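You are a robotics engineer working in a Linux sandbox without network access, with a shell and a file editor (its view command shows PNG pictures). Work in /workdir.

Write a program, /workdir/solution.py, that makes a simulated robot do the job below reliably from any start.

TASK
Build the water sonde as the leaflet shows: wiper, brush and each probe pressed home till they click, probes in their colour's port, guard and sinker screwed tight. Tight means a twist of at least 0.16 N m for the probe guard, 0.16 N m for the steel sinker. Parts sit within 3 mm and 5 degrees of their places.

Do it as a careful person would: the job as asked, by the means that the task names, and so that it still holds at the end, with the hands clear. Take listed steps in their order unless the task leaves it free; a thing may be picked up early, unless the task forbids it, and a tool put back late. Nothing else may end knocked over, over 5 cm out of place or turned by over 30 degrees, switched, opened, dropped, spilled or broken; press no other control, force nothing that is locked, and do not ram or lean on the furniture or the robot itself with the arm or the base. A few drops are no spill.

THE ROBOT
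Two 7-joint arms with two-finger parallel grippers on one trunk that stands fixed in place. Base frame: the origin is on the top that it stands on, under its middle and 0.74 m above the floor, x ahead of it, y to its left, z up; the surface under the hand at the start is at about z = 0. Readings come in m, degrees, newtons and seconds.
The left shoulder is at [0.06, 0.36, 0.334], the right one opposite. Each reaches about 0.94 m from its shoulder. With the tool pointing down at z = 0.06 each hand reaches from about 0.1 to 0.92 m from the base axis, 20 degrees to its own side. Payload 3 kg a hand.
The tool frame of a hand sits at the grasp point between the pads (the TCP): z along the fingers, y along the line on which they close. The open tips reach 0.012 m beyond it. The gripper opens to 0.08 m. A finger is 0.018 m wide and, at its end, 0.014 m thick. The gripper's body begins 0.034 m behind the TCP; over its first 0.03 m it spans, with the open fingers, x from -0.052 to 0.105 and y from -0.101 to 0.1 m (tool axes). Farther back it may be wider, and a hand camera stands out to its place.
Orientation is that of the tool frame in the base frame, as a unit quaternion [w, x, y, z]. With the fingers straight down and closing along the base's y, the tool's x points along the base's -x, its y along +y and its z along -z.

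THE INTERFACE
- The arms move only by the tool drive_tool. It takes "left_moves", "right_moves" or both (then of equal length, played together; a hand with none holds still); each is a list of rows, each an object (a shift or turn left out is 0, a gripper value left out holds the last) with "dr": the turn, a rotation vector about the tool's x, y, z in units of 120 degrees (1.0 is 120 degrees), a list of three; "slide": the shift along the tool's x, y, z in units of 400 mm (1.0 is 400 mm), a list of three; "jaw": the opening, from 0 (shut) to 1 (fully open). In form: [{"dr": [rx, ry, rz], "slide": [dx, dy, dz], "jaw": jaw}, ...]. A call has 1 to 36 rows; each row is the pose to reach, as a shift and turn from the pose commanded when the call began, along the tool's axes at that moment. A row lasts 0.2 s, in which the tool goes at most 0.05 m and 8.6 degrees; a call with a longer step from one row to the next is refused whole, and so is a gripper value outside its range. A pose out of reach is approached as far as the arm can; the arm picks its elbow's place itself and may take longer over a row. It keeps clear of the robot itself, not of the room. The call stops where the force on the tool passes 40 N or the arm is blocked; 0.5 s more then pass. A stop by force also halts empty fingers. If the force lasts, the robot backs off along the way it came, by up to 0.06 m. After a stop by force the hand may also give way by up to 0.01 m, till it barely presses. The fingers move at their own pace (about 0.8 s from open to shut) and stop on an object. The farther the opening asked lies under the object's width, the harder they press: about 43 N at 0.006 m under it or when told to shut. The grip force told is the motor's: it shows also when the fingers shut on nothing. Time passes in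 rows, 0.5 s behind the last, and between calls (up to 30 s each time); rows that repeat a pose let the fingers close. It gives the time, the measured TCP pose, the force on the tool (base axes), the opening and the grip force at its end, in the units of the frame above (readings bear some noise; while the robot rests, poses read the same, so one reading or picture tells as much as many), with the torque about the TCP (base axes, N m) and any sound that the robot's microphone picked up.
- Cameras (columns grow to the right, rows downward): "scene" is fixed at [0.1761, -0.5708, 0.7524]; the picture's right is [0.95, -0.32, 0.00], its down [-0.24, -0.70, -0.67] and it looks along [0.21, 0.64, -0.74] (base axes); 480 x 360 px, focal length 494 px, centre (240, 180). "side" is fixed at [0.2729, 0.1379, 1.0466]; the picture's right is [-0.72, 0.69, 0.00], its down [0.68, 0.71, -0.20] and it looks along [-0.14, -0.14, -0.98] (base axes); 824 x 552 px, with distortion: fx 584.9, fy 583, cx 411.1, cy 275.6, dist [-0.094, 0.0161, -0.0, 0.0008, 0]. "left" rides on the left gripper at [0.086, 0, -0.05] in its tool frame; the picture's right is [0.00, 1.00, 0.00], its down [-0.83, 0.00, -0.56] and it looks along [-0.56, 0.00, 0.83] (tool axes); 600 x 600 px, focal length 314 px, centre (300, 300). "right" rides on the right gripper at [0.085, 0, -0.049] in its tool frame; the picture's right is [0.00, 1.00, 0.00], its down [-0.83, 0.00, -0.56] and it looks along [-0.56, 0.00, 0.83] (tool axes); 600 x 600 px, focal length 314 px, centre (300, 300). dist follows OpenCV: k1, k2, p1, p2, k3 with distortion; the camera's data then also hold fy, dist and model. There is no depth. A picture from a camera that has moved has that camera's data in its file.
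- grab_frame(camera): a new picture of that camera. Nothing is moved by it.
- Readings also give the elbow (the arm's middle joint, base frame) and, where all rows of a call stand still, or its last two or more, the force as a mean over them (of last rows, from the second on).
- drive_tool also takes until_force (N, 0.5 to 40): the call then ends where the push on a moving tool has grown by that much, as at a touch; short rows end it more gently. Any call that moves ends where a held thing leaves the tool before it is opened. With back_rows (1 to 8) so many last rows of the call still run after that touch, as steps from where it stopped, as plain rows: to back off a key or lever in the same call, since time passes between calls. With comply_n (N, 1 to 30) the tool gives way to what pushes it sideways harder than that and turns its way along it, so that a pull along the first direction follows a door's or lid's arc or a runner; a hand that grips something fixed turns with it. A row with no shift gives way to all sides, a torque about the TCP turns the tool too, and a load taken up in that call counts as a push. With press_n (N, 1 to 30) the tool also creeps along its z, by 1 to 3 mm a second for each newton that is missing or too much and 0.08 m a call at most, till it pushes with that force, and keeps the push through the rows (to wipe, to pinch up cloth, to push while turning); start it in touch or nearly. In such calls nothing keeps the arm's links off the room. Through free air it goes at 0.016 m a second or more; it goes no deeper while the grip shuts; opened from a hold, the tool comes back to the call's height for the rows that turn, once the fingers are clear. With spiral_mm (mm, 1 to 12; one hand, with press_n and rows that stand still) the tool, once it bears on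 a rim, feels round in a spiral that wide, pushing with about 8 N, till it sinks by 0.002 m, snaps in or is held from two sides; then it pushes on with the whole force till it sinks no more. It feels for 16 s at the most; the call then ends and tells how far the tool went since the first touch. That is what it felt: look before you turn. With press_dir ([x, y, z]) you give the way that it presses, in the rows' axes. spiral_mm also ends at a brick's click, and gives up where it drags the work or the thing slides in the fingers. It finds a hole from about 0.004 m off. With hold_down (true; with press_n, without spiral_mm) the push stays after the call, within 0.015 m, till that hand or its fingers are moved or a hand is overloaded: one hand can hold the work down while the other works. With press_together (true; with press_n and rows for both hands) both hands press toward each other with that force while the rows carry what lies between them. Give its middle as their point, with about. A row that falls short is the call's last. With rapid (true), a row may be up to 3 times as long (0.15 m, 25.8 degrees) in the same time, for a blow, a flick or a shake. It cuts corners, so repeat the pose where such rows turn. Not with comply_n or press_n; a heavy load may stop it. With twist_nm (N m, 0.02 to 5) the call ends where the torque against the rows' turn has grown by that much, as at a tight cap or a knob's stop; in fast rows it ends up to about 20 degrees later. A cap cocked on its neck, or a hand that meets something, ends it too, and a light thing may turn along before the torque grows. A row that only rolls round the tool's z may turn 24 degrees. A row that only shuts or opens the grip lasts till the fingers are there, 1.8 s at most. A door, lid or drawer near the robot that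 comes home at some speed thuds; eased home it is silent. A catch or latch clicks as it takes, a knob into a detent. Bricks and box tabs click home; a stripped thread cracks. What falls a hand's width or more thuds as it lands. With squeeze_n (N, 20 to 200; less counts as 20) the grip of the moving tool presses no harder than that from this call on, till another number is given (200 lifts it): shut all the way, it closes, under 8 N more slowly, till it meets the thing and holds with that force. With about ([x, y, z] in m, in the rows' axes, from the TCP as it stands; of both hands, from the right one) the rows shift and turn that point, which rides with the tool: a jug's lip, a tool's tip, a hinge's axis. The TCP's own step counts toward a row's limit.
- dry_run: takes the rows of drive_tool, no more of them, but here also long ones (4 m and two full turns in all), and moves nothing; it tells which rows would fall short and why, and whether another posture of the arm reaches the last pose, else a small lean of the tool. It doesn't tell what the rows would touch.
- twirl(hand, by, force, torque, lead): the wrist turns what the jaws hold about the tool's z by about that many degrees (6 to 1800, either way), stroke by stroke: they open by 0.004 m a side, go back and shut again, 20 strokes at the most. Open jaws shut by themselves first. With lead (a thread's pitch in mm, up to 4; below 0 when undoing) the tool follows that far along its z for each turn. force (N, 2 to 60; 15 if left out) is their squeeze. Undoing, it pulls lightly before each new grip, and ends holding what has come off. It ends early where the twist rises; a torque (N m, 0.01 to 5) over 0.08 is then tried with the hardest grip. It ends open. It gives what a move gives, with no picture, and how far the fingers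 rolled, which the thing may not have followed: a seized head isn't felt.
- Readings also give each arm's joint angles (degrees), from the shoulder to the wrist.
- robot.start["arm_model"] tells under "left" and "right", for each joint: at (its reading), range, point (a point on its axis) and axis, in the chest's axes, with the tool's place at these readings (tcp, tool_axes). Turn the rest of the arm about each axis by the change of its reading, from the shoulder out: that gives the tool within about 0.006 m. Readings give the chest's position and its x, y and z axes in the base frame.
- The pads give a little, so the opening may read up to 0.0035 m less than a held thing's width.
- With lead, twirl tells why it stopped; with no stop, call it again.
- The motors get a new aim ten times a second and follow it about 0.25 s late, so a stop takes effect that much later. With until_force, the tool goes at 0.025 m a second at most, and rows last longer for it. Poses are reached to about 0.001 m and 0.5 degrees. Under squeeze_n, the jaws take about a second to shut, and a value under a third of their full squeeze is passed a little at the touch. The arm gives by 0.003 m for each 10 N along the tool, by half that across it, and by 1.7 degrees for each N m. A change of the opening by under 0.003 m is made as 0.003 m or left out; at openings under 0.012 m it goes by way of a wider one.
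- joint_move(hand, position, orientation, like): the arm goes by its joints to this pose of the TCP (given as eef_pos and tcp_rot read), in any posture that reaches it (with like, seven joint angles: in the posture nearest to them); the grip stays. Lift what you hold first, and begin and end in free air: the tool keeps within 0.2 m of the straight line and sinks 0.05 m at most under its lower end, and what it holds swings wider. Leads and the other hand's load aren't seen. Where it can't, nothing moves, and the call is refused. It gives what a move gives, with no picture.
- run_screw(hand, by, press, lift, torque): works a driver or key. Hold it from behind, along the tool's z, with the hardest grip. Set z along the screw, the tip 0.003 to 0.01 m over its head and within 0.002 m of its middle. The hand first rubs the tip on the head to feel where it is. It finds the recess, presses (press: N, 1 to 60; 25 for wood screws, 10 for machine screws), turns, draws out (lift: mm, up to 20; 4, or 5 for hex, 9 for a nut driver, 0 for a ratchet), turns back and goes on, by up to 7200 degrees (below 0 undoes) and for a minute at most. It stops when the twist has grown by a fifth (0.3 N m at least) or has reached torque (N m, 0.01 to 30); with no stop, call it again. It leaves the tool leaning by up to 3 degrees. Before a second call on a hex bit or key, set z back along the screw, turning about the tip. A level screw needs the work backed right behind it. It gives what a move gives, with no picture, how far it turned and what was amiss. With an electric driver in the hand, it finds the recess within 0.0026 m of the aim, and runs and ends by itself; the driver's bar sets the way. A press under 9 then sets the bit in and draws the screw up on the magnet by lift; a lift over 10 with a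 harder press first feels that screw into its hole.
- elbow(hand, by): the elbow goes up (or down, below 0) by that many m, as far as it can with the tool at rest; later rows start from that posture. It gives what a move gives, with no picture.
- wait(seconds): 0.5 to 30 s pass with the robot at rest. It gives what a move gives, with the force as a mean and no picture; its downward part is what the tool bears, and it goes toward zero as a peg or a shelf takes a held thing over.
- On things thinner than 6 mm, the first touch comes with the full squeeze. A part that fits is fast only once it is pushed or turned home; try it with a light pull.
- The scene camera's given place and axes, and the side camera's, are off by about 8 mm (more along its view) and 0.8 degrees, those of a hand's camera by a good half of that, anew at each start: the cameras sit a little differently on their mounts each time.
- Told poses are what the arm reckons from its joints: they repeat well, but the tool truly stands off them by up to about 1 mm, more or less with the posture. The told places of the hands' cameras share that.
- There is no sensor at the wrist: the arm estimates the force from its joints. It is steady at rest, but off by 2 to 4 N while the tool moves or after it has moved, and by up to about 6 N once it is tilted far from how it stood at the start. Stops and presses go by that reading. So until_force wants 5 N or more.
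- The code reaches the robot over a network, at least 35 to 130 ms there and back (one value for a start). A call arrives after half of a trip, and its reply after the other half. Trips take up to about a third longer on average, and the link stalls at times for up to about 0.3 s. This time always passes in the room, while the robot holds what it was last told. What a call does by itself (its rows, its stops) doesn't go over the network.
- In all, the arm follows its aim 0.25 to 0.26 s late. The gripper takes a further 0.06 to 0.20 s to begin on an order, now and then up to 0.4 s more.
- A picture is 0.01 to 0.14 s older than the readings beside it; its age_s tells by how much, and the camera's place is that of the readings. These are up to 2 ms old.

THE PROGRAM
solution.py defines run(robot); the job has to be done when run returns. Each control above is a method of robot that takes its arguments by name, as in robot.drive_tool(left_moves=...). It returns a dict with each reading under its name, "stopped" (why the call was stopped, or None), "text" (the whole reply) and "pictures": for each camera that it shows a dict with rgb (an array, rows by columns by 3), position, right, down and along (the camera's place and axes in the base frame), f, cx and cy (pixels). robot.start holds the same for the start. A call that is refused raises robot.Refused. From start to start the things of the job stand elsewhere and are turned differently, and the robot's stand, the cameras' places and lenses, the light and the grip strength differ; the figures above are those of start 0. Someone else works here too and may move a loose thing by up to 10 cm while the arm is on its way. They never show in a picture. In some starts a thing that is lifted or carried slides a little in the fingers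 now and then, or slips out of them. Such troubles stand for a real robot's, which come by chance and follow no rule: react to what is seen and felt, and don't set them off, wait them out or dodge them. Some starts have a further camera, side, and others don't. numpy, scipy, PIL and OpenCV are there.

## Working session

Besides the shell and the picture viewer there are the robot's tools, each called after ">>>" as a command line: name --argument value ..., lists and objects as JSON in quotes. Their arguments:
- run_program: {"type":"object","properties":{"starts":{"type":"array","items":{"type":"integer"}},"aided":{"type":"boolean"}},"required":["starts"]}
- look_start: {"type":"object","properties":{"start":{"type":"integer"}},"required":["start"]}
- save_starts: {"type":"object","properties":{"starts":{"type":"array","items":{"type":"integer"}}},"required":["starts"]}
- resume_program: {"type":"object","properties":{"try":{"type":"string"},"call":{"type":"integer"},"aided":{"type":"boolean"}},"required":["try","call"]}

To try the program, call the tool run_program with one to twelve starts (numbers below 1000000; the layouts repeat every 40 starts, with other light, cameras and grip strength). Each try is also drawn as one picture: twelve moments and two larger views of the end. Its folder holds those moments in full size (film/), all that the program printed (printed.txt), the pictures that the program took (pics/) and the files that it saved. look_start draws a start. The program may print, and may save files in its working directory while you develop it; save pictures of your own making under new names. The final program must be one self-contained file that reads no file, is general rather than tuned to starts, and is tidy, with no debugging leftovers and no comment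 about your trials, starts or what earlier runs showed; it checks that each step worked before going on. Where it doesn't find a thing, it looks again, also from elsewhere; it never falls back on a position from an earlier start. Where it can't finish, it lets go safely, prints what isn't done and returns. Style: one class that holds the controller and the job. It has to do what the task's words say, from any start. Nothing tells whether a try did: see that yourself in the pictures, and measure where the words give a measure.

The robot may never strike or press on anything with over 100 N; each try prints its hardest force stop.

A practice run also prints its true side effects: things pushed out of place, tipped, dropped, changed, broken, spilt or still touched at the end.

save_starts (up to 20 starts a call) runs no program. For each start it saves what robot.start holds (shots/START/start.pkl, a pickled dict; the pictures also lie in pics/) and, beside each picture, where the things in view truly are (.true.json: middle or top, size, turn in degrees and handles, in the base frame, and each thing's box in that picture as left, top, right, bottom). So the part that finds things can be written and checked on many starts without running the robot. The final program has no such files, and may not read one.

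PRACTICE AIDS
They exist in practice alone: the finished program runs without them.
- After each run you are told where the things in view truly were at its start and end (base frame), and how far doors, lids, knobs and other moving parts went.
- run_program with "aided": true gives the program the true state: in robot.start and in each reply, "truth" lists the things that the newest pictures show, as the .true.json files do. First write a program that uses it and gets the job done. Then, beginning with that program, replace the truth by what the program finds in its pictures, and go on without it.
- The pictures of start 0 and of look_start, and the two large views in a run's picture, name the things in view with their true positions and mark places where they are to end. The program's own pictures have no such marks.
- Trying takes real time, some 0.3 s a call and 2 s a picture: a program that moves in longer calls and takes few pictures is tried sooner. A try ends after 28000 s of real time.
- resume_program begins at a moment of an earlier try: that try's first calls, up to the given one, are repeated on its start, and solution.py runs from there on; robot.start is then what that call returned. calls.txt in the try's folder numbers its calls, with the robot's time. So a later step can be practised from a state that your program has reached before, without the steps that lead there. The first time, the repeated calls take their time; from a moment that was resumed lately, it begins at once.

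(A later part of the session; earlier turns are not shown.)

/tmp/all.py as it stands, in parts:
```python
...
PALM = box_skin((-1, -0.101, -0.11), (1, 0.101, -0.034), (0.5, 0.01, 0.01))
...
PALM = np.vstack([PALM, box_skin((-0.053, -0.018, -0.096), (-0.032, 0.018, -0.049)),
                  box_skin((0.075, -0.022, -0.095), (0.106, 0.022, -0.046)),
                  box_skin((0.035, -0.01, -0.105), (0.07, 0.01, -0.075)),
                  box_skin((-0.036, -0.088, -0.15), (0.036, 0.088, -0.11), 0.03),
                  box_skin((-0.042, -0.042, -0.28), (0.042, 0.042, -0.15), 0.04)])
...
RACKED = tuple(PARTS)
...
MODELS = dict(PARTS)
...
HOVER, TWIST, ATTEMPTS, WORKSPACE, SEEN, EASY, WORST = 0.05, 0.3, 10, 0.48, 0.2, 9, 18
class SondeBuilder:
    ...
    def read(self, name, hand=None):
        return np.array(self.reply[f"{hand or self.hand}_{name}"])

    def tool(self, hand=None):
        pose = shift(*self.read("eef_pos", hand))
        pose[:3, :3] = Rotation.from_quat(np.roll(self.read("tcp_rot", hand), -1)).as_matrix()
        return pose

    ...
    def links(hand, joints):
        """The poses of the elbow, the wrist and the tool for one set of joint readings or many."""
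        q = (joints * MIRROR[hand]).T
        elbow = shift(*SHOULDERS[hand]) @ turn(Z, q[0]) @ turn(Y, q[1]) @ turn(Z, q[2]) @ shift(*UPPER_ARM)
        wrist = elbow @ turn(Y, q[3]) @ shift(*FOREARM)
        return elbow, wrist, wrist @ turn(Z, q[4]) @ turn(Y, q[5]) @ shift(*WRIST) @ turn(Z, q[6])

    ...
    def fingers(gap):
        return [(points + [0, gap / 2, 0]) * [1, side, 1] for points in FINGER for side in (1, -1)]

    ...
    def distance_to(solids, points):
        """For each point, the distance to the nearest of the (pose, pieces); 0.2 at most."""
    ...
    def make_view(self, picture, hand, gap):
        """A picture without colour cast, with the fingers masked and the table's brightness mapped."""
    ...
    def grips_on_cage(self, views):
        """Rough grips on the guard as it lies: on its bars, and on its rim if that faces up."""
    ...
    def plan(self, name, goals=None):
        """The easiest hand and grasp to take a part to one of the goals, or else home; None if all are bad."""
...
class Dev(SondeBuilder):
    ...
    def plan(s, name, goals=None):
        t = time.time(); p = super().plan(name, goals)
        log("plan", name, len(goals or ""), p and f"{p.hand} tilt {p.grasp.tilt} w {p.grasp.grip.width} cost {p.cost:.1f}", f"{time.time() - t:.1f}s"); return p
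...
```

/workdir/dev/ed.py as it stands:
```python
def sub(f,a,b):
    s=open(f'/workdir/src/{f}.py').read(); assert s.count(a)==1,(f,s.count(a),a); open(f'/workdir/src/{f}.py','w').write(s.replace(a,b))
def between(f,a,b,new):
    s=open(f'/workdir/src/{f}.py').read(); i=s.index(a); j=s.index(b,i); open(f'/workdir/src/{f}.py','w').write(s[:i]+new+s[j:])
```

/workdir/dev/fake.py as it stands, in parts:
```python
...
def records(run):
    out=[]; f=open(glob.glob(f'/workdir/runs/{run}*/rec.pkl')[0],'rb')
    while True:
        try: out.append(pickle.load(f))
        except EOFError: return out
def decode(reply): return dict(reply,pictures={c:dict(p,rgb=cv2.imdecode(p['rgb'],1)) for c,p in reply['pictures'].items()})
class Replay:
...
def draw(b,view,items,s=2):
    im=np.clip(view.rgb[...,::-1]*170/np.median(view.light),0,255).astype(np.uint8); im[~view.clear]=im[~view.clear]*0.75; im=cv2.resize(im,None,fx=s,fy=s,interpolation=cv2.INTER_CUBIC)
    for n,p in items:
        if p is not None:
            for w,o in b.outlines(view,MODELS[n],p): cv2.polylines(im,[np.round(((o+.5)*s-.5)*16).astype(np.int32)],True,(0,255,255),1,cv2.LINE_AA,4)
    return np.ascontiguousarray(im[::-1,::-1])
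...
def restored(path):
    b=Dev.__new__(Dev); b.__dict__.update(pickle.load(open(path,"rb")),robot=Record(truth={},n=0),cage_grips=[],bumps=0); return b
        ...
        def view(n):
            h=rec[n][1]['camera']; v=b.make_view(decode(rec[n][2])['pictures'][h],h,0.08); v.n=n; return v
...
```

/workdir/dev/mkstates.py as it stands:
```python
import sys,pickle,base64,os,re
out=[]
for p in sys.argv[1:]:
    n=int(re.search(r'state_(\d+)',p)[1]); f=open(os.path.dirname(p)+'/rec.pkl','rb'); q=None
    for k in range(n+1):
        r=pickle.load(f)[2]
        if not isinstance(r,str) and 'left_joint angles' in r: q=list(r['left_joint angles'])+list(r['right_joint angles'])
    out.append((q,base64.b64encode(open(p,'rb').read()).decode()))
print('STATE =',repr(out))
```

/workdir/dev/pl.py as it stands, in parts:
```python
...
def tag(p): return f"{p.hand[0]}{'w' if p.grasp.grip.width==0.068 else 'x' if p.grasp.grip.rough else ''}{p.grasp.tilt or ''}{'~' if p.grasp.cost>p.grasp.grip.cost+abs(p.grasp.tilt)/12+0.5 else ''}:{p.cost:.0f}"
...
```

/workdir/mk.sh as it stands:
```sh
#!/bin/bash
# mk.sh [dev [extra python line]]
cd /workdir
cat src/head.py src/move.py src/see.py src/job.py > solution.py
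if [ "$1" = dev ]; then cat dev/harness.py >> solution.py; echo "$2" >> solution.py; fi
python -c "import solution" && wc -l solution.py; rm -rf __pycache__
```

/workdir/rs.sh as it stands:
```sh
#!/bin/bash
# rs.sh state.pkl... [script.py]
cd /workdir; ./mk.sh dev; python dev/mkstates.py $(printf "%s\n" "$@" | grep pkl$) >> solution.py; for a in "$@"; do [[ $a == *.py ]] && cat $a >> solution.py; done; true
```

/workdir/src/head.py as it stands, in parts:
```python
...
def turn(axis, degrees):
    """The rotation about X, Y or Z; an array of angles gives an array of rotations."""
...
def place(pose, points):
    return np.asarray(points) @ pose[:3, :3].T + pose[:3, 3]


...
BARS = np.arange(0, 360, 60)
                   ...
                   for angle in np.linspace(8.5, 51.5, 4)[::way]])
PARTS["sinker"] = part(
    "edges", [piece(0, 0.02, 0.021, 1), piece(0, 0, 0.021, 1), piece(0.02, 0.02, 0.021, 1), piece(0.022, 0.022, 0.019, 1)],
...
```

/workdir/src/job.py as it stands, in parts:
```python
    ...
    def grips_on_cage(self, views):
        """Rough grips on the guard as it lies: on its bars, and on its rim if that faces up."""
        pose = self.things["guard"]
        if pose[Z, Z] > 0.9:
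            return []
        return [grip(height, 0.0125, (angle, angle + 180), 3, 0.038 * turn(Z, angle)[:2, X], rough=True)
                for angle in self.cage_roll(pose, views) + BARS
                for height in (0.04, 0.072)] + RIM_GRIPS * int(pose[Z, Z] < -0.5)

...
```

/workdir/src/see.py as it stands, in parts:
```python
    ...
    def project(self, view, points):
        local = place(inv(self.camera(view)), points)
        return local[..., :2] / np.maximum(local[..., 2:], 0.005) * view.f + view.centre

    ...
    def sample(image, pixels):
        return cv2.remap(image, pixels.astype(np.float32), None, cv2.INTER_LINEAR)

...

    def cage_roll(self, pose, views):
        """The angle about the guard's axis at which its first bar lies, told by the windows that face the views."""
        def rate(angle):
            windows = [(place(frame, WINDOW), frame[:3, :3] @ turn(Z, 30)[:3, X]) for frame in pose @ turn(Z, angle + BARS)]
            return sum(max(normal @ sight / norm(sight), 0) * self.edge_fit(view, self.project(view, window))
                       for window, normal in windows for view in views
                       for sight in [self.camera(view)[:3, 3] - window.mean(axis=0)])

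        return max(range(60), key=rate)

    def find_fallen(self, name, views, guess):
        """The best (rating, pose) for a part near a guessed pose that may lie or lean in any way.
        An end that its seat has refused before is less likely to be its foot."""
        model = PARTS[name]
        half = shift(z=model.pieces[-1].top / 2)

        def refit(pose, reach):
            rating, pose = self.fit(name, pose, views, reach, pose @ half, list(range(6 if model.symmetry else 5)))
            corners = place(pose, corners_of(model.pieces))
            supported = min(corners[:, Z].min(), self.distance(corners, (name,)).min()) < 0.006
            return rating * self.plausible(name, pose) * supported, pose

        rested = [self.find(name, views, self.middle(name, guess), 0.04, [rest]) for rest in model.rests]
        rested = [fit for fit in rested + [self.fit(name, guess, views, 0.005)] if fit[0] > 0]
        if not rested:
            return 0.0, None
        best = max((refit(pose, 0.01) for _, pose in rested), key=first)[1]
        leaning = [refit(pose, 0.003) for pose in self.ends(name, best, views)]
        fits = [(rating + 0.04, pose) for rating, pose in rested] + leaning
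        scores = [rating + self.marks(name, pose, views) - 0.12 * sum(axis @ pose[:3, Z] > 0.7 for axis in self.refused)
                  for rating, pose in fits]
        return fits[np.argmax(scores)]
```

```bash
cd /workdir && for r in 032_start111 033_start115 033_start117 033_start127 033_start134; do echo $r; awk '/===== guard/,/===== sinker/' runs/$r/log.txt | grep -E "find|note|RECOVER|plan" | cut -c1-150 | head -8; done
```

```text
032_start111
find guard [205, 208] r0.62 err[1.7 1.5 -0.9] yaw 173.7 true -104.0 tilt 90
note guard [ 0.4038 -0.3567  0.0421] err[1.7 1.5 -0.9] yaw 173.7 true -104.0 tilt 90
plan guard 0 None 0.0s
plan guard 4 left tilt 67 w 0.0315 cost 11.5 1.0s
note guard [0.409  0.0994 0.0011] err[0.2 -0.6 0.6] yaw -119.8 true 59.0 tilt 0
find guard [236, 239] r0.74 err[-1.1 -0.9 -0.5] yaw 0.0 true 59.0 tilt 0
note guard [0.4079 0.0991 0.    ] err[-1.1 -0.9 -0.5] yaw 0.0 true 59.0 tilt 0
plan guard 0 left tilt 0 w 0.0315 cost 1.0 0.6s
033_start115
find guard [224, 227] r0.69 err[0.8 1.1 -0.9] yaw -124.5 true -43.0 tilt 90
note guard [ 0.1379 -0.1249  0.0421] err[0.8 1.1 -0.9] yaw -124.5 true -43.0 tilt 90
plan guard 0 None 0.0s
plan guard 4 None 0.4s
plan guard 17 left tilt 92 w 0.0125 cost 5.4 0.4s
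note guard [ 0.3645 -0.2139  0.0419] err[0.8 -1.3 -1.0] yaw -45.0 true -135.0 tilt 90
find guard [252, 255] r0.64 err[-0.1 -0.6 -0.9] yaw -45.3 true -135.0 tilt 90
note guard [ 0.3589 -0.2181  0.0421] err[-0.1 -0.6 -0.9] yaw -45.3 true -135.0 tilt 90
033_start117
find guard [187, 190] r0.69 err[-1.8 1.2 -0.9] yaw 62.2 true 144.0 tilt 90
note guard [ 0.1706 -0.1807  0.0421] err[-1.8 1.2 -0.9] yaw 62.2 true 144.0 tilt 90
find sinker [187, 190] r0.66 err[-2.4 1.5 0.0] yaw 0.0 true -80.0 tilt 0
note sinker [ 0.3196 -0.2155  0.    ] err[-2.4 1.5 0.0] yaw 0.0 true -80.0 tilt 0
plan guard 0 None 0.0s
plan guard 4 right tilt 55 w 0.0125 cost 9.1 0.9s
note guard [ 0.4335 -0.2661  0.0036] err[-1.4 1.2 -3.2] yaw 120.3 true -61.0 tilt 8
find guard [211, 214] r0.77 err[-2.1 1.3 -0.5] yaw 0.0 true -60.0 tilt 0
033_start127
find guard [201, 204] r0.65 err[0.7 -1.2 -0.9] yaw 179.6 true -99.0 tilt 90
note guard [ 0.4792 -0.3946  0.0421] err[0.7 -1.2 -0.9] yaw 179.6 true -99.0 tilt 90
plan guard 0 None 0.0s
plan guard 4 left tilt 67 w 0.0315 cost 10.5 1.8s
note guard [0.3698 0.0585 0.0009] err[-0.8 -0.6 0.4] yaw -119.7 true 61.0 tilt 0
find guard [229, 232] r0.69 err[-0.7 -0.1 -0.5] yaw 0.0 true 61.0 tilt 0
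note guard [0.3703 0.0589 0.    ] err[-0.7 -0.1 -0.5] yaw 0.0 true 61.0 tilt 0
plan guard 0 left tilt 0 w 0.0315 cost 1.0 0.6s
033_start134
find guard [221, 224] r0.66 err[-0.9 -1.6 -0.9] yaw -30.0 true 52.0 tilt 90
note guard [ 0.1734 -0.6388  0.0421] err[-0.9 -1.6 -0.9] yaw -30.0 true 52.0 tilt 90
find sinker [221, 224] r0.44 err[-0.1 -2.3 0.0] yaw 0.0 true -64.0 tilt 0
note sinker [ 0.4129 -0.6693  0.    ] err[-0.1 -2.3 0.0] yaw 0.0 true -64.0 tilt 0
plan guard 0 None 0.0s
plan guard 4 right tilt 35 w 0.0315 cost 4.1 0.5s
note guard [ 0.2106 -0.7712 -0.0007] err[0.4 -0.0 -1.2] yaw 120.3 true -59.0 tilt 0
find guard [243, 246] r0.63 err[-0.2 -0.6 -0.5] yaw 0.0 true -59.0 tilt 0
```

```bash
cd /workdir && cat > /tmp/e.py <<'EOF'
from ed import *
import re
p='/workdir/src/see.py'; s=open(p).read()
a=s.index('    def cage_roll'); b=s.index('    def find_fallen')
s=s[:a]+'''    def cage_roll(self, pose, views):
        """The angle about the guard's axis at which its first bar lies: there the six bars look darkest."""
        bars = np.array([place(frame, BAR) for frame in pose @ turn(Z, np.arange(360))])
        brightness = sum(self.sample(view.grey / view.light, self.project(view, bars)).mean(axis=1) for view in views)
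        return brightness.reshape(6, 60).sum(axis=0).argmin()

'''+s[b:]
open(p,'w').write(s)
p='/workdir/src/head.py'; s=open(p).read()
a=s.index('BARS = '); b=s.index('PARTS["sinker"]')
s=s[:a]+'BAR = np.array([(0.04, y, z) for y in (-0.005, 0, 0.005) for z in np.linspace(0.025, 0.09, 12)])\n'+s[b:]
open(p,'w').write(s)
p='/workdir/src/job.py'; s=open(p).read()
s=s.replace("for angle in self.cage_roll(pose, views) + BARS","for angle in range(self.cage_roll(pose, views), 360, 60)")
open(p,'w').write(s)
EOF
/tmp/py /tmp/e.py; grep -n "BARS\|WINDOW" src/*.py; cat dev/pl.py; ./mk.sh
```

```text
from fake import *
L=pickle.load(open('layouts.pkl','rb'))
def setup(s):
    d=pickle.load(open(f'/workdir/shots/{s}/start.pkl','rb')); b=SondeBuilder(Record(start=d,Refused=Refused)); b.hand='right'
    c=L[s]['sonde']; c=(0.24,-0.04) if c[0]<0.26 else (0.29,round(c[1]*20)/20); S=shift(*c); b.things['sonde']=S
    b.seats={h:S for h in SHOULDERS if norm(S[:2,3]-SHOULDERS[h][:2])<0.7}
    b.ports={k:turn(Z,a+180)@shift(-PORT_CIRCLE) for k,a in{'red':-108,'yellow':-36,'green':36,'blue':180,'purple':108}.items()}
    T={t['name']:t for t in L[s]['things'] if t['name']!='leaflet' or abs(t['centre'][1]-c[1])<0.3}
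    w=T['wiper motor']; rack=shift(*w['centre'][:2])@turn(Z,w['yaw'])@shift(-0.05,0.025); b.things['rack']=rack
    for n,cell in zip(RACKED,((.05,-.025),(-.05,-.025),(.05,.025),(0,-.025),(0,.025),(-.05,.025))): b.things[n]=shift(*place(rack,(*cell,RACK_FOOT)))
    if 'leaflet' in T: t=T['leaflet']; b.things['easel']=shift(*t['centre'][:2])@turn(Z,t['yaw']+90)@shift(0.098)
    else: b.things['easel']=shift(0.70,c[1])
    b.things['leaflet']=b.things['easel']@shift(-0.195)@MODELS['leaflet'].rests[0]
    t=T['wiper brush']; b.things['brush']=shift(*t['centre'][:2])@turn(Z,t['yaw'])
    t=T['probe guard']; b.things['guard']=true_guard(dict(t,yaw=t['yaw']+7.6)); b.things['sinker']=shift(*T['steel sinker']['centre'][:2])
    return b
def tag(p): return f"{p.hand[0]}{'w' if p.grasp.grip.width==0.068 else 'x' if p.grasp.grip.rough else ''}{p.grasp.tilt or ''}{'~' if p.grasp.cost>p.grasp.grip.cost+abs(p.grasp.tilt)/12+0.5 else ''}:{p.cost:.0f}"
def steps(b,n):
    txt=''
    for k in range(5):
        p=b.plan(n)
        q=None if p and p.cost<EASY+4*k else b.plan_aside(n)
        if p and not(q and q.cost+3<p.cost): b.hand=p.hand; return txt+tag(p)
        if not q: return txt+'FAIL'
        b.hand=q.hand; g=b.best_goal(n,q.hand,q.grasp,q.goals)[1]; r=PARTS[n].rests[int(g[Z,Z]<.9)]
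        b.things[n]=min((shift(*b.middle(n,g)[:2])@turn(Z,y)@r for y in range(0,360,5)),key=lambda p:norm((p-g)[:3,X if n=='brush' else Z])); txt+=tag(q)+f"{'S' if g[Z,Z]>.9 else 'L'}>"
    return txt+'LOOP'
def sim(s,names=PARTS):
    b=setup(s); out=[]; t0=time.time()
    for n in PARTS:
        txt=steps(b,n) if n in names else ''
        b.things[n]=b.home(n,b.hand); b.built.append(n); out.append(txt)
    print(s,' '.join(out),f'{time.time()-t0:.0f}s',flush=True)
if __name__=='__main__':
    for s in map(int,sys.argv[1:]): sim(s,DELIVERED)
1350 solution.py
```

```bash
cd /workdir && python - <<'EOF'
p='dev/pl.py'; s=open(p).read()
s=s.replace("""        p=b.plan(n)
        q=None if p and p.cost<EASY+4*k""","""        if n=='guard': b.cage_roll=lambda *a:ROLL; b.cage_grips=b.grips_on_cage([])
        p=b.plan(n)
        q=None if p and (n in RACKED and b.things[n][Z,Z]>.9 or p.cost<EASY+4*k)""")
s=s.replace("def tag(p)","ROLL=0\ndef tag(p)")
open(p,'w').write(s)
EOF
ls runs/033_start122/state* runs/033_start129/state* runs/033_start115/state* runs/032_start110/state* runs/032_start106/state*; ./rs.sh runs/033_start122/state_197.pkl runs/033_start129/state_157.pkl runs/032_start110/state_283.pkl runs/032_start106/state_72.pkl; (timeout 560 /tmp/py pl.py $(seq 0 39) > /tmp/pl.txt 2>&1 &)
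```

```text
runs/032_start106/state_56.pkl
runs/032_start106/state_72.pkl
runs/032_start110/state_105.pkl
runs/032_start110/state_123.pkl
runs/032_start110/state_143.pkl
runs/032_start110/state_161.pkl
runs/032_start110/state_209.pkl
runs/032_start110/state_283.pkl
runs/032_start110/state_53.pkl
runs/032_start110/state_69.pkl
runs/032_start110/state_86.pkl
runs/033_start115/state_106.pkl
runs/033_start115/state_123.pkl
runs/033_start115/state_141.pkl
runs/033_start115/state_158.pkl
runs/033_start115/state_221.pkl
runs/033_start115/state_327.pkl
runs/033_start115/state_54.pkl
runs/033_start115/state_70.pkl
runs/033_start115/state_87.pkl
runs/033_start122/state_110.pkl
runs/033_start122/state_129.pkl
runs/033_start122/state_147.pkl
runs/033_start122/state_164.pkl
runs/033_start122/state_197.pkl
runs/033_start122/state_56.pkl
runs/033_start122/state_75.pkl
runs/033_start122/state_93.pkl
runs/033_start129/state_106.pkl
runs/033_start129/state_123.pkl
runs/033_start129/state_140.pkl
runs/033_start129/state_157.pkl
runs/033_start129/state_306.pkl
runs/033_start129/state_358.pkl
runs/033_start129/state_42.pkl
runs/033_start129/state_441.pkl
runs/033_start129/state_60.pkl
1439 solution.py
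```

>>> resume_program --try "033_start122" --call 197 --aided true

```text
start 122: the program ran to its end; ended at 796 s after 270 calls; force stops 0; side effects: none; picture: runs/034_start122/film.png
truly, at the start (base frame, m): wiper motor middle [0.134, 0.088, 0.052], turned -112.0 degrees; acidity probe middle [0.199, 0.116, 0.047], turned -112.0 degrees; conductivity probe middle [0.171, 0.181, 0.047], turned -112.0 degrees; oxygen probe middle [0.18, 0.07, 0.047], turned -112.0 degrees; turbidity probe middle [0.152, 0.135, 0.047], turned -112.0 degrees; nitrate probe middle [0.217, 0.162, 0.047], turned -112.0 degrees; wiper brush middle [0.367, -0.378, 0.008], turned -130.0 degrees; probe guard middle [0.453, -0.049, 0.043], turned 28.0 degrees; steel sinker middle [0.285, -0.263, 0.011], turned -150.0 degrees; leaflet middle [0.598, -0.118, 0.133], turned -90.0 degrees; bleed knob middle [0.39, 0.36, 0.01], turned -90.0 degrees
truly, at the end (base frame, m): wiper motor middle [0.29, -0.098, 0.136], turned -162.0 degrees; acidity probe middle [0.262, -0.1, 0.13], turned 154.0 degrees; conductivity probe middle [0.282, -0.126, 0.13], turned -67.0 degrees; oxygen probe middle [0.312, -0.116, 0.13], turned 157.0 degrees; turbidity probe middle [0.313, -0.083, 0.13], turned 137.0 degrees; nitrate probe middle [0.281, -0.072, 0.13], turned -138.0 degrees; wiper brush middle [0.29, -0.096, 0.177], turned -83.0 degrees; probe guard middle [0.29, -0.1, 0.161], turned 35.0 degrees; steel sinker middle [0.29, -0.1, 0.225], turned 4.0 degrees
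Trouble with the guard: the hand met something on its way down
Trouble with the guard: it did not find its thread
Trouble with the guard: it slipped out of the fingers
The sonde is built.
time 795.5
```

```bash
cd /workdir && cat /tmp/pl.txt | paste - - - - | column -t | cut -c1-230; grep -vE "^  #" runs/034_start122/log.txt | cut -c1-140 | head -70
```

```text
===== guard after call 0
find guard [5, 10] r0.64 err[-0.9 -0.2 -0.9] yaw -61.8 true 28.0 tilt 90
note guard [0.4211 0.0085 0.0421] err[-0.9 -0.2 -0.9] yaw -61.8 true 28.0 tilt 90
plan guard 0 None 0.0s
plan guard 4 left tilt 67 w 0.0315 cost 12.2 0.9s
plan guard 22 left tilt 80 w 0.0315 cost 7.5 0.6s
hover guard #17 r0.60 d [1.5 2.2 0. ] err[0.5 1.9 -0.9] yaw -61.9 true 28.0 tilt 90
RECOVER guard
find guard [24, 27] r0.57 err[1.9 2.5 0.1] yaw -60.8 true 28.0 tilt 90
note guard [0.4319 0.0157 0.0421] err[1.9 2.5 0.1] yaw -60.8 true 28.0 tilt 90
find guard [30, 33, 37] r0.14 err[21.3 -15.8 23.5] yaw 0.0 true 28.0 tilt 90
find guard [30, 33, 37] r0.15 err[26.6 -38.0 0.1] yaw -57.7 true 28.0 tilt 90
find guard [30, 33, 37] r0.21 err[1.0 -2.8 12.7] yaw -35.5 true 28.0 tilt 90
hover guard #30 r0.61 d [-0.2 -0.1  0. ] err[0.7 1.9 0.1] yaw -61.8 true 28.0 tilt 90
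held guard #30 r0.17 d [ 0.1  0.9 -6.8] err[21.9 -16.6 16.7] yaw 0.0 true 28.0 tilt 90
held guard #30 r0.19 d [ 2.7 -5.  -1.7] err[29.9 -42.6 0.3] yaw -57.1 true 28.0 tilt 90
held guard #30 r0.28 d [ -2.   13.7 -20.8] err[2.9 -2.8 3.5] yaw -45.5 true 28.0 tilt 90
held guard #30 r0.62 d [ 0.2  0.1 -1.4] err[0.7 2.0 -1.4] yaw -61.9 true 28.0 tilt 90
held guard #30 r0.63 d [0.  0.  0.3] err[0.9 2.1 -1.1] yaw -61.8 true 28.0 tilt 90
held guard #30 r0.53 d [-0.   0.4 -0.1] err[-13.4 28.2 -1.0] yaw 118.3 true 28.0 tilt 90
note guard [0.4317 0.0156 0.0421] err[0.7 1.9 0.1] yaw -61.8 true 28.0 tilt 90
plan guard 0 None 0.0s
plan guard 4 left tilt 45 w 0.0125 cost 10.8 0.9s
hover guard #41 r0.46 d [-0.6 -0.5  0. ] err[0.7 1.7 0.1] yaw -61.2 true 28.0 tilt 90
note guard [0.369  0.0779 0.0011] err[-0.8 0.4 -0.4] yaw -149.8 true -66.0 tilt 1
find guard [57, 60] r0.67 err[0.2 1.1 -0.5] yaw 0.0 true -66.0 tilt 0
note guard [0.3702 0.0781 0.    ] err[0.2 1.1 -0.5] yaw 0.0 true -66.0 tilt 0
plan guard 0 left tilt 0 w 0.0315 cost 1.0 0.5s
hover guard #63 r0.62 d [-0.3 -0.1  0. ] err[-0.1 1.0 -0.5] yaw 0.0 true -66.0 tilt 0
held guard #71 r0.58 d [-0.4  0.  -1.1] err[0.0 0.5 -1.5] yaw 44.7 true -21.0 tilt 0
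RECOVER guard
note guard [0.3707 0.0774 0.0013] err[3.5 2.5 -2.2] yaw -8.7 true -68.0 tilt 5
find guard [97, 100] r0.63 err[0.6 1.3 -0.5] yaw 0.0 true -67.0 tilt 0
note guard [0.3606 0.0723 0.    ] err[0.6 1.3 -0.5] yaw 0.0 true -67.0 tilt 0
find guard [103, 106, 110] r0.70 err[0.3 1.2 -0.5] yaw 0.0 true -67.0 tilt 0
find guard [103, 106, 110] r0.23 err[-3.6 -3.4 -23.9] yaw -137.8 true -67.0 tilt 0
find guard [103, 106, 110] r0.32 err[14.0 11.9 -13.9] yaw 39.5 true -67.0 tilt 0
hover guard #103 r0.71 d [-0.3  0.   0. ] err[0.3 1.3 -0.5] yaw 0.0 true -67.0 tilt 0
held guard #103 r0.72 d [-0.7  0.6 -1.1] err[0.1 1.4 -1.6] yaw 0.0 true -67.0 tilt 0
held guard #103 r0.23 d [ 1.7 -3.7  0.2] err[-4.0 -4.7 -23.0] yaw -140.5 true -67.0 tilt 0
held guard #103 r0.34 d [ 0.4  1.9 -0.1] err[12.8 6.2 -17.9] yaw 31.2 true -67.0 tilt 0
held guard #103 r0.72 d [-0.7  0.4 -1. ] err[0.1 1.5 -1.5] yaw 0.0 true -67.0 tilt 0
held guard #103 r0.72 d [ 0.4 -0.2  0.4] err[0.1 1.3 -1.1] yaw -0.0 true -67.0 tilt 0
held guard #103 r0.65 d [ 0.1  0.1 -0.5] err[0.1 1.7 -31.5] yaw 137.5 true -67.0 tilt 0
note guard [0.3603 0.0723 0.    ] err[0.3 1.3 -0.5] yaw 0.0 true -67.0 tilt 0
plan guard 0 left tilt 0 w 0.0315 cost 1.0 0.5s
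hover guard #114 r0.55 d [-0.1 -0.2  0. ] err[0.1 1.2 -0.5] yaw 0.0 true -67.0 tilt 0
RECOVER guard
note guard [0.3599 0.0719 0.2097] err[-112.3 98.9 217.2] yaw 0.2 true 166.0 tilt 148
find guard [126, 129] r0.68 err[1.2 1.4 -0.9] yaw -25.9 true 64.0 tilt 90
note guard [0.4213 0.18   0.0421] err[1.2 1.4 -0.9] yaw -25.9 true 64.0 tilt 90
find guard [132, 135, 139] r0.13 err[11.0 -1.8 22.5] yaw 0.0 true 64.0 tilt 90
find guard [132, 135, 139] r0.64 err[0.7 1.1 -0.9] yaw -25.9 true 64.0 tilt 90
find guard [132, 135, 139] r0.20 err[4.4 5.0 11.7] yaw -42.3 true 64.0 tilt 90
hover guard #132 r0.64 d [-0.2 -0.2  0. ] err[1.0 1.1 -0.9] yaw -26.0 true 64.0 tilt 90
held guard #132 r0.17 d [-7.2 13.5 -5.4] err[1.0 8.5 16.9] yaw -0.1 true 64.0 tilt 90
held guard #132 r0.65 d [ 0.3  0.2 -1.6] err[0.8 0.9 -2.1] yaw -26.4 true 64.0 tilt 90
held guard #132 r0.27 d [-1.2  4.1 -9.7] err[8.0 5.8 6.9] yaw -41.3 true 64.0 tilt 90
held guard #132 r0.65 d [-0.   0.3 -1.9] err[0.7 1.0 -2.4] yaw -26.4 true 64.0 tilt 90
held guard #132 r0.65 d [ 0.5 -0.1  0.2] err[1.1 0.7 -2.2] yaw -26.6 true 64.0 tilt 90
held guard #132 r0.58 d [-0.2 -0.1  0.4] err[-25.9 14.0 -2.3] yaw 153.6 true 64.0 tilt 90
note guard [0.4208 0.1798 0.0421] err[0.7 1.1 -0.9] yaw -25.9 true 64.0 tilt 90
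plan guard 0 None 0.0s
plan guard 4 left tilt 55 w 0.0125 cost 10.2 0.7s
hover guard #142 r0.40 d [0.3 1.  0. ] err[0.8 1.8 -0.9] yaw -26.3 true 64.0 tilt 90
note guard [0.3739 0.085  0.006 ] err[0.8 -1.0 -1.8] yaw -119.9 true -12.0 tilt 10
find guard [160, 163] r0.66 err[-0.2 1.8 -0.5] yaw 0.0 true -11.0 tilt 0
note guard [0.3728 0.0878 0.    ] err[-0.2 1.8 -0.5] yaw 0.0 true -11.0 tilt 0
plan guard 0 left tilt 0 w 0.0315 cost 1.0 0.5s
hover guard #166 r0.62 d [-0.2 -0.4  0. ] err[-0.4 1.4 -0.5] yaw 0.0 true -11.0 tilt 0bash: column: command not found
```

View /workdir/runs/034_start122/film.png

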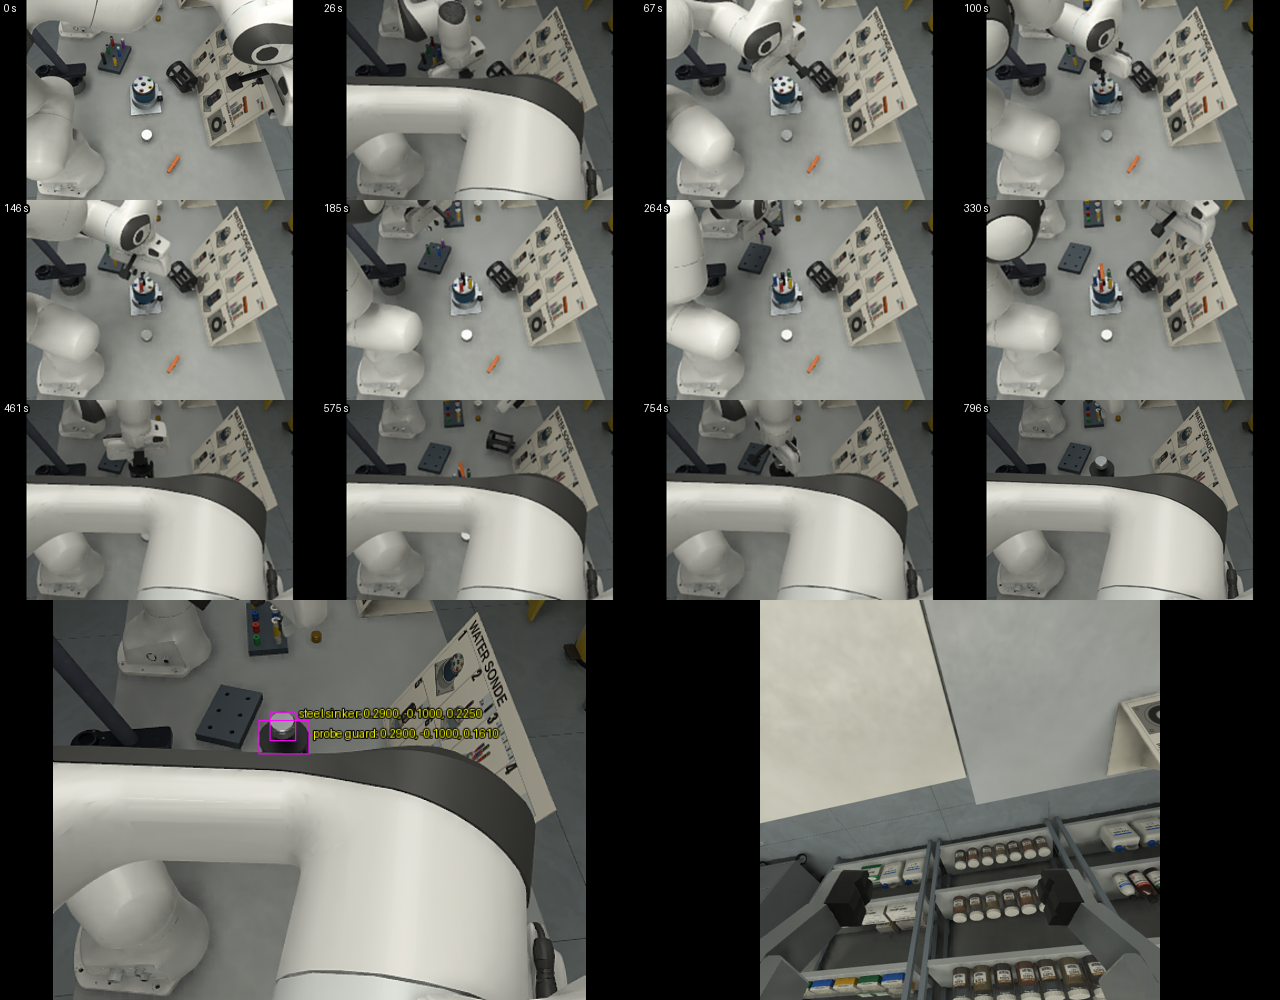

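```bash
cd /workdir && cat /tmp/pl.txt | paste - - - - | cut -c1-230; cat dev/lg.sh; W=200 dev/lg.sh 034 14 22;  W=200 dev/lg.sh 034 63 92
```

```text
0       l:5 l45:5S>l:2 l12:8 6s	1       lw12:7 r35:8S>r:1 l:4 7s	2       rw12:6 rx55:10S>l:2 l12:4 7s	3       r:5 r45:5S>l:2 l:2 5s
4       l:5 l35~:8S>l:1 l:3 5s	5       rw:6 l80:11S>l:1 l:2 5s	6       l:6 r45~:9S>l:2 l:7 6s	7       r:5 l67~:10S>l:1 l:3 6s
8       l:5 lx92:5L>r35:6S>l:2 l:4 10s	9       rw-25:7 r35:6S>r:4 r12:4 6s	10       r:5 r67:7S>r:2 l:4 6s	11       rw:7 r67:8S>r:1 r:2 5s
12       r:5 r55:6S>l:3 l12:3 5s	13       r:6 lx92:5L>l35:4S>l:1 l12:6 8s	14       rw-25:7 r35:4S>r:4 r-12:4 5s	15       r:5 r55~:8S>l:2 l:2 6s
16       r:5 r35:4S>l:2 l:3 4s	17       r:5 l80:10S>l:1 l:3 5s	18       rw:6 l80:9S>l:1 l:2 5s	19       rw12:6 lx-92:6L>r35:5S>l:2 l:2 10s
20       l:5 r80:9S>r:2 r-25:5 9s	21       r:4 rx45:9S>l:2 l:3 8s	22       rx12:14S>r:4 r35:5S>l:2 l:3 16s	23       lw:6 rx45:10S>r:1 r-12:3 8s
24       r:4 rx-80:11S>r:1 l25:7 8s	25       l:5 l45~:9S>l:2 l:2 5s	26       rw:6 l35:6S>l:1 l:2 4s	27       l:5 r35:6S>r:2 l:3 7s
28       r:5 l45:6S>l:1 l:2 4s	29       rx:9S>rw12:6 lx92:7L>r35:5S>r:2 l:3 15s	30       rw-12:6 r67:7S>l:2 l25:5 5s	31       rw:6 l80:5L>r35:5S>l:2 l:2 9s
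32       r:5 l35~:7S>l:1 l:2 5s	33       rw12:6 lx-92:7L>r35:5S>r:2 r12:3 11s	34       l:5 l35:6S>l:1 l:3 5s	35       r:5 lx92:5L>r35:4S>r:2 r:3 9s
36       lw:6 r35:4S>l:2 l:3 4s	37       r:5 rx55:9S>r:1 l:3 6s	38       l:7 lx-35:8S>l:2 l12:3 9s	39       r:5 r35:4S>l:2 l:3 5s
#!/bin/bash
# lg.sh run from [to]
sed -n "/===== $2/,/===== ${3:-zzz}/p" /workdir/runs/$1*/log.txt | sed "s/stopped in row/STOP row/; s/(the readings.*//; s/; the commanded.*//; s/(left hand)://; s/(right hand)://; s/the force on the tool changed.*/touch/; s/the torque grew.*/twist/; s/'//g; s/until_force/uf/" | cut -c1-${W:-190}
```

```bash
cd /workdir && W=170 dev/lg.sh 034 guard sinker | grep -E "^  #(1[4-9]|2[0-2]|6[4-9]|7[0-9]|8[0-9]|9[0-3]) "; grep -n "guard" runs/034_start122/log.txt | tail -8 | cut -c1-150
```

```text
  #14 t351.1 l JM  p[0.3904 0.0268 0.4506] F[-1 2 -1] Tz-0.34 g0.08 q[57 -13 0 118 -30 85 4]
  #16 t354.9 l 10  p[0.4754 -0.0961 0.1911] F[-3 2 0] Tz-0.46 g0.0481 q[54 26 1 105 -36 62 16]
  #18 t356.2 l 3  p[0.4786 -0.0948 0.0924] F[-1 1 -1] Tz-0.35 g0.0481 q[56 36 -2 105 -38 53 22]
  #19 t358.0 l 6 {uf: 8} p[0.4776 -0.0923 0.0724] F[0 2 1] Tz-0.29 g0.0481 q[56 38 -2 105 -39 51 23]
  #20 t360.0 l 8 {uf: 8} p[0.4820 -0.0983 0.0574] F[-2 2 -0] Tz-0.32 g0.0481 q[56 40 -3 103 -39 50 24] the left forearm leant on something, up to 45 N hardest press of ba
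  #21 t361.1 l 3  p[0.4813 -0.0973 0.1574] F[-1 -1 -0] Tz-0.24 g0.0481 q[55 29 -1 105 -36 58 19] hardest press of base, trunk or arm so far: 45 N
  #64 t433.2 l 3  p[0.3691 0.0787 0.1678] F[-1 1 0] Tz-0.25 g0.0481 q[24 -5 19 153 3 32 -95] hardest press of base, trunk or arm so far: 45 N
  #65 t434.8 l 5 {uf: 8} p[0.3702 0.0783 0.1482] F[0 3 3] Tz-0.23 g0.0481 q[23 -2 19 153 0 29 -93] hardest press of base, trunk or arm so far: 45 N
  #66 t436.9 l 8 {uf: 8} p[0.3703 0.0775 0.1177] F[-1 -0 1] Tz-0.26 g0.0481 q[23 4 19 153 -3 24 -91] hardest press of base, trunk or arm so far: 45 N
  #67 t438.0 l 1  p[0.3703 0.0775 0.1177] F[-1 0 1] Tz-0.25 g0.0315 q[23 4 19 152 -3 24 -91] hardest press of base, trunk or arm so far: 45 N
  #68 t439.0 l 2  p[0.3694 0.0766 0.1675] F[-1 1 -0] Tz-0.14 g0.0315 q[23 -5 20 152 3 33 -95] hardest press of base, trunk or arm so far: 45 N
  #70 t442.8 l 13  p[0.2905 -0.0977 0.3268] F[-0 1 0] Tz-0.16 g0.0315 q[24 -7 38 126 5 60 -31] hardest press of base, trunk or arm so far: 45 N
  #72 t444.5 l 5 {uf: 7} p[0.2908 -0.0984 0.3100] F[0 1 0] Tz-0.25 g0.0315 q[24 -6 38 127 5 57 -31] hardest press of base, trunk or arm so far: 45 N
  #73 t446.9 l 20 {uf: 7} p[0.2905 -0.0988 0.2816] F[-1 1 3] Tz-0.15 g0.0315 q[24 -3 38 130 3 53 -30] hardest press of base, trunk or arm so far: 45 N STOP row 9  touch
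  #74 t448.1 l 3 {press_n: 2} p[0.2906 -0.0985 0.2827] F[0 1 2] Tz-0.19 g0.0315 q[24 -3 38 130 3 53 -30] hardest press of base, trunk or arm so far: 45 N
  #75 t449.0 l 2 {uf: 8} p[0.2905 -0.0986 0.2891] F[-0 2 -2] Tz-0.22 g0.0315 q[24 -4 38 129 4 54 -30] hardest press of base, trunk or arm so far: 45 N
  #76 t450.4 l 20 {uf: 7} p[0.2906 -0.0990 0.2816] F[0 1 2] Tz-0.13 g0.0315 q[24 -3 38 130 3 53 -30] hardest press of base, trunk or arm so far: 45 N STOP row 4  touch
  #77 t457.6 l 4 {press_n: 10, spiral_mm: 4} p[0.2878 -0.0886 0.2191] F[-1 2 4] Tz-0.14 g0.0315 q[25 2 38 136 -2 42 -26] the left tool went since the first touch: [-0.003
  #78 t458.8 l 3 {press_n: 2} p[0.2879 -0.0885 0.2196] F[0 2 1] Tz-0.17 g0.0315 q[25 1 38 136 -2 42 -26] hardest press of base, trunk or arm so far: 45 N
  #79 t459.8 l 2 {uf: 8} p[0.2878 -0.0887 0.2254] F[-1 0 0] Tz-0.14 g0.0315 q[25 1 38 135 -1 43 -27] hardest press of base, trunk or arm so far: 45 N
  #80 t461.1 l 4 {uf: 7} p[0.2880 -0.0895 0.2190] F[-1 2 5] Tz-0.12 g0.0315 q[25 2 38 136 -2 42 -26] hardest press of base, trunk or arm so far: 45 N STOP row 4  touch
  #81 t474.6 l 4 {press_n: 10, spiral_mm: 4} p[0.2866 -0.0860 0.2185] F[0 -1 0] Tz-0.11 g0.0315 q[25 1 38 136 -1 42 -28] the left tool went since the first touch: [-0.001
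  #82 t475.7 l 3 {press_n: 2} p[0.2867 -0.0860 0.2185] F[-0 -0 0] Tz-0.12 g0.0315 q[25 1 38 136 -1 42 -28] hardest press of base, trunk or arm so far: 45 N
  #83 t476.7 l 2 {uf: 8} p[0.2866 -0.0854 0.2237] F[-0 1 -1] Tz-0.17 g0.0315 q[25 0 38 136 -0 43 -28] hardest press of base, trunk or arm so far: 45 N
  #84 t477.9 l 3 {uf: 7} p[0.2869 -0.0865 0.2183] F[0 3 2] Tz-0.14 g0.0313 q[25 1 38 136 -1 42 -28] hardest press of base, trunk or arm so far: 45 N STOP row 3  touch
  #85 t484.7 l 4 {press_n: 10, spiral_mm: 4} p[0.2863 -0.0856 0.2185] F[0 0 1] Tz-0.06 g0.0313 q[25 1 38 137 -1 42 -28] the left tool went since the first touch: [-0.0006
  #86 t485.9 l 3 {press_n: 2} p[0.2863 -0.0855 0.2185] F[0 -0 0] Tz-0.08 g0.0313 q[25 1 38 137 -1 42 -28] hardest press of base, trunk or arm so far: 45 N
  #87 t486.9 l 2 {uf: 8} p[0.2860 -0.0848 0.2239] F[1 2 -3] Tz-0.26 g0.0313 q[25 -0 38 136 -0 42 -28] hardest press of base, trunk or arm so far: 45 N
  #88 t488.0 l 3  p[0.2854 -0.0846 0.3246] F[-1 1 -1] Tz-0.09 g0.0311 q[26 -10 36 130 7 58 -34] hardest press of base, trunk or arm so far: 45 N
  #90 t491.8 l 13  p[0.3703 0.0775 0.1685] F[-1 0 1] Tz-0.14 g0.0311 q[26 -5 17 152 3 33 -104] hardest press of base, trunk or arm so far: 45 N
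  #91 t494.8 l 36 {uf: 6} p[0.3707 0.0771 0.1200] F[-1 -0 2] Tz-0.25 g0.0311 q[25 4 17 153 -2 24 -100] hardest press of base, trunk or arm so far: 45 N STOP row 12  touch
  #92 t495.9 l 3 {press_n: 2} p[0.3706 0.0772 0.1201] F[-0 0 1] Tz-0.28 g0.0311 q[25 4 17 153 -2 24 -100] hardest press of base, trunk or arm so far: 45 N
  #93 t496.9 l 1  p[0.3706 0.0773 0.1204] F[0 -0 1] Tz-0.29 g0.0391 q[25 4 17 153 -2 24 -100] hardest press of base, trunk or arm so far: 45 N
154:hover guard #142 r0.40 d [0.3 1.  0. ] err[0.8 1.8 -0.9] yaw -26.3 true 64.0 tilt 90
167:note guard [0.3739 0.085  0.006 ] err[0.8 -1.0 -1.8] yaw -119.9 true -12.0 tilt 10
172:find guard [160, 163] r0.66 err[-0.2 1.8 -0.5] yaw 0.0 true -11.0 tilt 0
173:note guard [0.3728 0.0878 0.    ] err[-0.2 1.8 -0.5] yaw 0.0 true -11.0 tilt 0
174:plan guard 0 left tilt 0 w 0.0315 cost 1.0 0.5s
176:hover guard #166 r0.62 d [-0.2 -0.4  0. ] err[-0.4 1.4 -0.5] yaw 0.0 true -11.0 tilt 0
183:held guard #174 r0.58 d [ 0.   0.  -1.5] err[0.1 0.5 -1.1] yaw 44.6 true 34.0 tilt 0
190:note guard [ 0.2904 -0.0998  0.0982] err[0.3 0.4 -1.3] yaw 45.1 true 34.0 tilt 0
```

```bash
cd /workdir && grep -E "^  #20 " runs/034_start122/log.txt | cut -c100-600; grep -lE "leant on" runs/0[23]*/log.txt; cat > /tmp/a.py <<'EOF'
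from fake import *
import fake; fake.LOG=open('/dev/null','w')
b=restored('/workdir/runs/034_start122/state_0.pkl'); rec=records('034_start122')
print(rec[20][2]['text'][-700:])
b.reply=rec[20][2]; b.hand='left'; q=b.read('joint angles'); e,w,t=b.links('left',q); print(e[:3,3],w[:3,3],t); print(b.tool())
P=place(b.tool(),np.vstack([PALM]+b.fingers(0.048)))
for n,p in b.things.items():
    d=b.distance_to([(p,MODELS[n].pieces)],P); print(n,p[:3,3],round(d.min(),4),np.vstack([PALM]+b.fingers(0.048))[d.argmin()])
print(b.links('right',b.read('joint angles','right'))[0][:3,3],b.links('right',b.read('joint angles','right'))[1][:3,3],b.tool('right')[:3,3])
ims=[]
for n in (10,17):
    v=b.make_view(decode(rec[n][2])['pictures']['left'],'left',0.048); ims.append(draw(b,v,[('leaflet',b.things['leaflet'])],1))
cv2.imwrite('/tmp/a.png',np.hstack(ims))
EOF
/tmp/py /tmp/a.py
```

```text
103 -39 50 24] the left forearm leant on something, up to 45 N hardest press of base, trunk or arm so far: 45 N stopped in row 8 (left hand): the arm was blocked (forearm on something outside); the commanded pose is now the measured one
runs/032_start110/log.txt
runs/034_start122/log.txt
[0.4131, -0.6775, 0.4675]
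right_tcp_rot: [0.013, 0.124, 0.992, -0.005]
right_force: [0.1, -0.5, -0.5]
right_wrist_torque: [0.0, 0.03, -0.18]
right_finger_gap: 0.0798
right_grasp_force: 0.1
right_joint angles: [32.4, -37.5, -56.1, 115.2, -30.7, 86.8, -2.0]
right_elbow: [-0.0351, -0.5009, 0.6131]
left joints allow a turn about the tool's z of: [240.0, -130.0]
the left forearm leant on something, up to 45 N
chest position: [-0.0001, 0.0, 0.3339]
chest axes: [[1.0, 0.0, 0.0], [0.0, 1.0, 0.0], [0.0, 0.0, 1.0]]
hardest press of base, trunk or arm so far: 45 N
stops so far: 1
stopped in row 8 (left hand): the arm was blocked (forearm on something outside); the commanded pose is now the measured one
[0.2125 0.1405 0.5217] [ 0.3922 -0.094   0.2629] [[-0.5474  0.7573  0.3561  0.4821]
 [ 0.8259  0.4201  0.3761 -0.0976]
 [ 0.1352  0.5    -0.8554  0.0567]
 [ 0.      0.      0.      1.    ]]
[[-0.5473  0.7574  0.356   0.482 ]
 [ 0.8261  0.4208  0.3749 -0.0983]
 [ 0.1341  0.4993 -0.856   0.0574]
 [ 0.      0.      0.      1.    ]]
sonde [ 0.2897 -0.1006  0.    ] 0.029 [ 0.0197 -0.101  -0.0435]
leaflet [ 0.5011 -0.1174  0.    ] 0.0135 [-0.009  0.039  0.012]
easel [ 0.6961 -0.1159 -0.    ] 0.0179 [-0.009  0.039  0.012]
rack [0.1747 0.1268 0.    ] 0.2 [-0.033 -0.101 -0.11 ]
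guard [0.4213 0.0106 0.0421] 0.0 [ 0.009 -0.024  0.012]
sinker [ 0.2839 -0.2632  0.    ] 0.119 [-0.0292 -0.101  -0.091 ]
wiper [ 0.2902 -0.1001  0.093 ] 0.0722 [ 0.033 -0.101 -0.11 ]
red probe [ 0.2827 -0.1267  0.093 ] 0.0622 [ 0.036 -0.088 -0.15 ]
yellow probe [ 0.3137 -0.117   0.093 ] 0.0441 [ 0.033 -0.101 -0.11 ]
green probe [ 0.3138 -0.0826  0.093 ] 0.0587 [ 0.106 -0.022 -0.095]
blue probe [ 0.261  -0.0994  0.093 ] 0.0953 [ 0.036 -0.088 -0.15 ]
purple probe [ 0.2813 -0.0717  0.093 ] 0.0866 [ 0.106 -0.022 -0.095]
brush [ 0.2889 -0.1008  0.168 ] 0.0608 [ 0.036 -0.088 -0.15 ]
[-0.0349 -0.5013  0.6127] [ 0.3238 -0.6498  0.6721] [ 0.4131 -0.6775  0.4675]Traceback (most recent call last):
  File "/tmp/a.py", line 12, in <module>
    v=b.make_view(decode(rec[n][2])['pictures']['left'],'left',0.048); ims.append(draw(b,v,[('leaflet',b.things['leaflet'])],1))
                  ~~~~~~~~~~~~~~~~~~~~~~~~~~~~~^^^^^^^^
KeyError: 'left'
```

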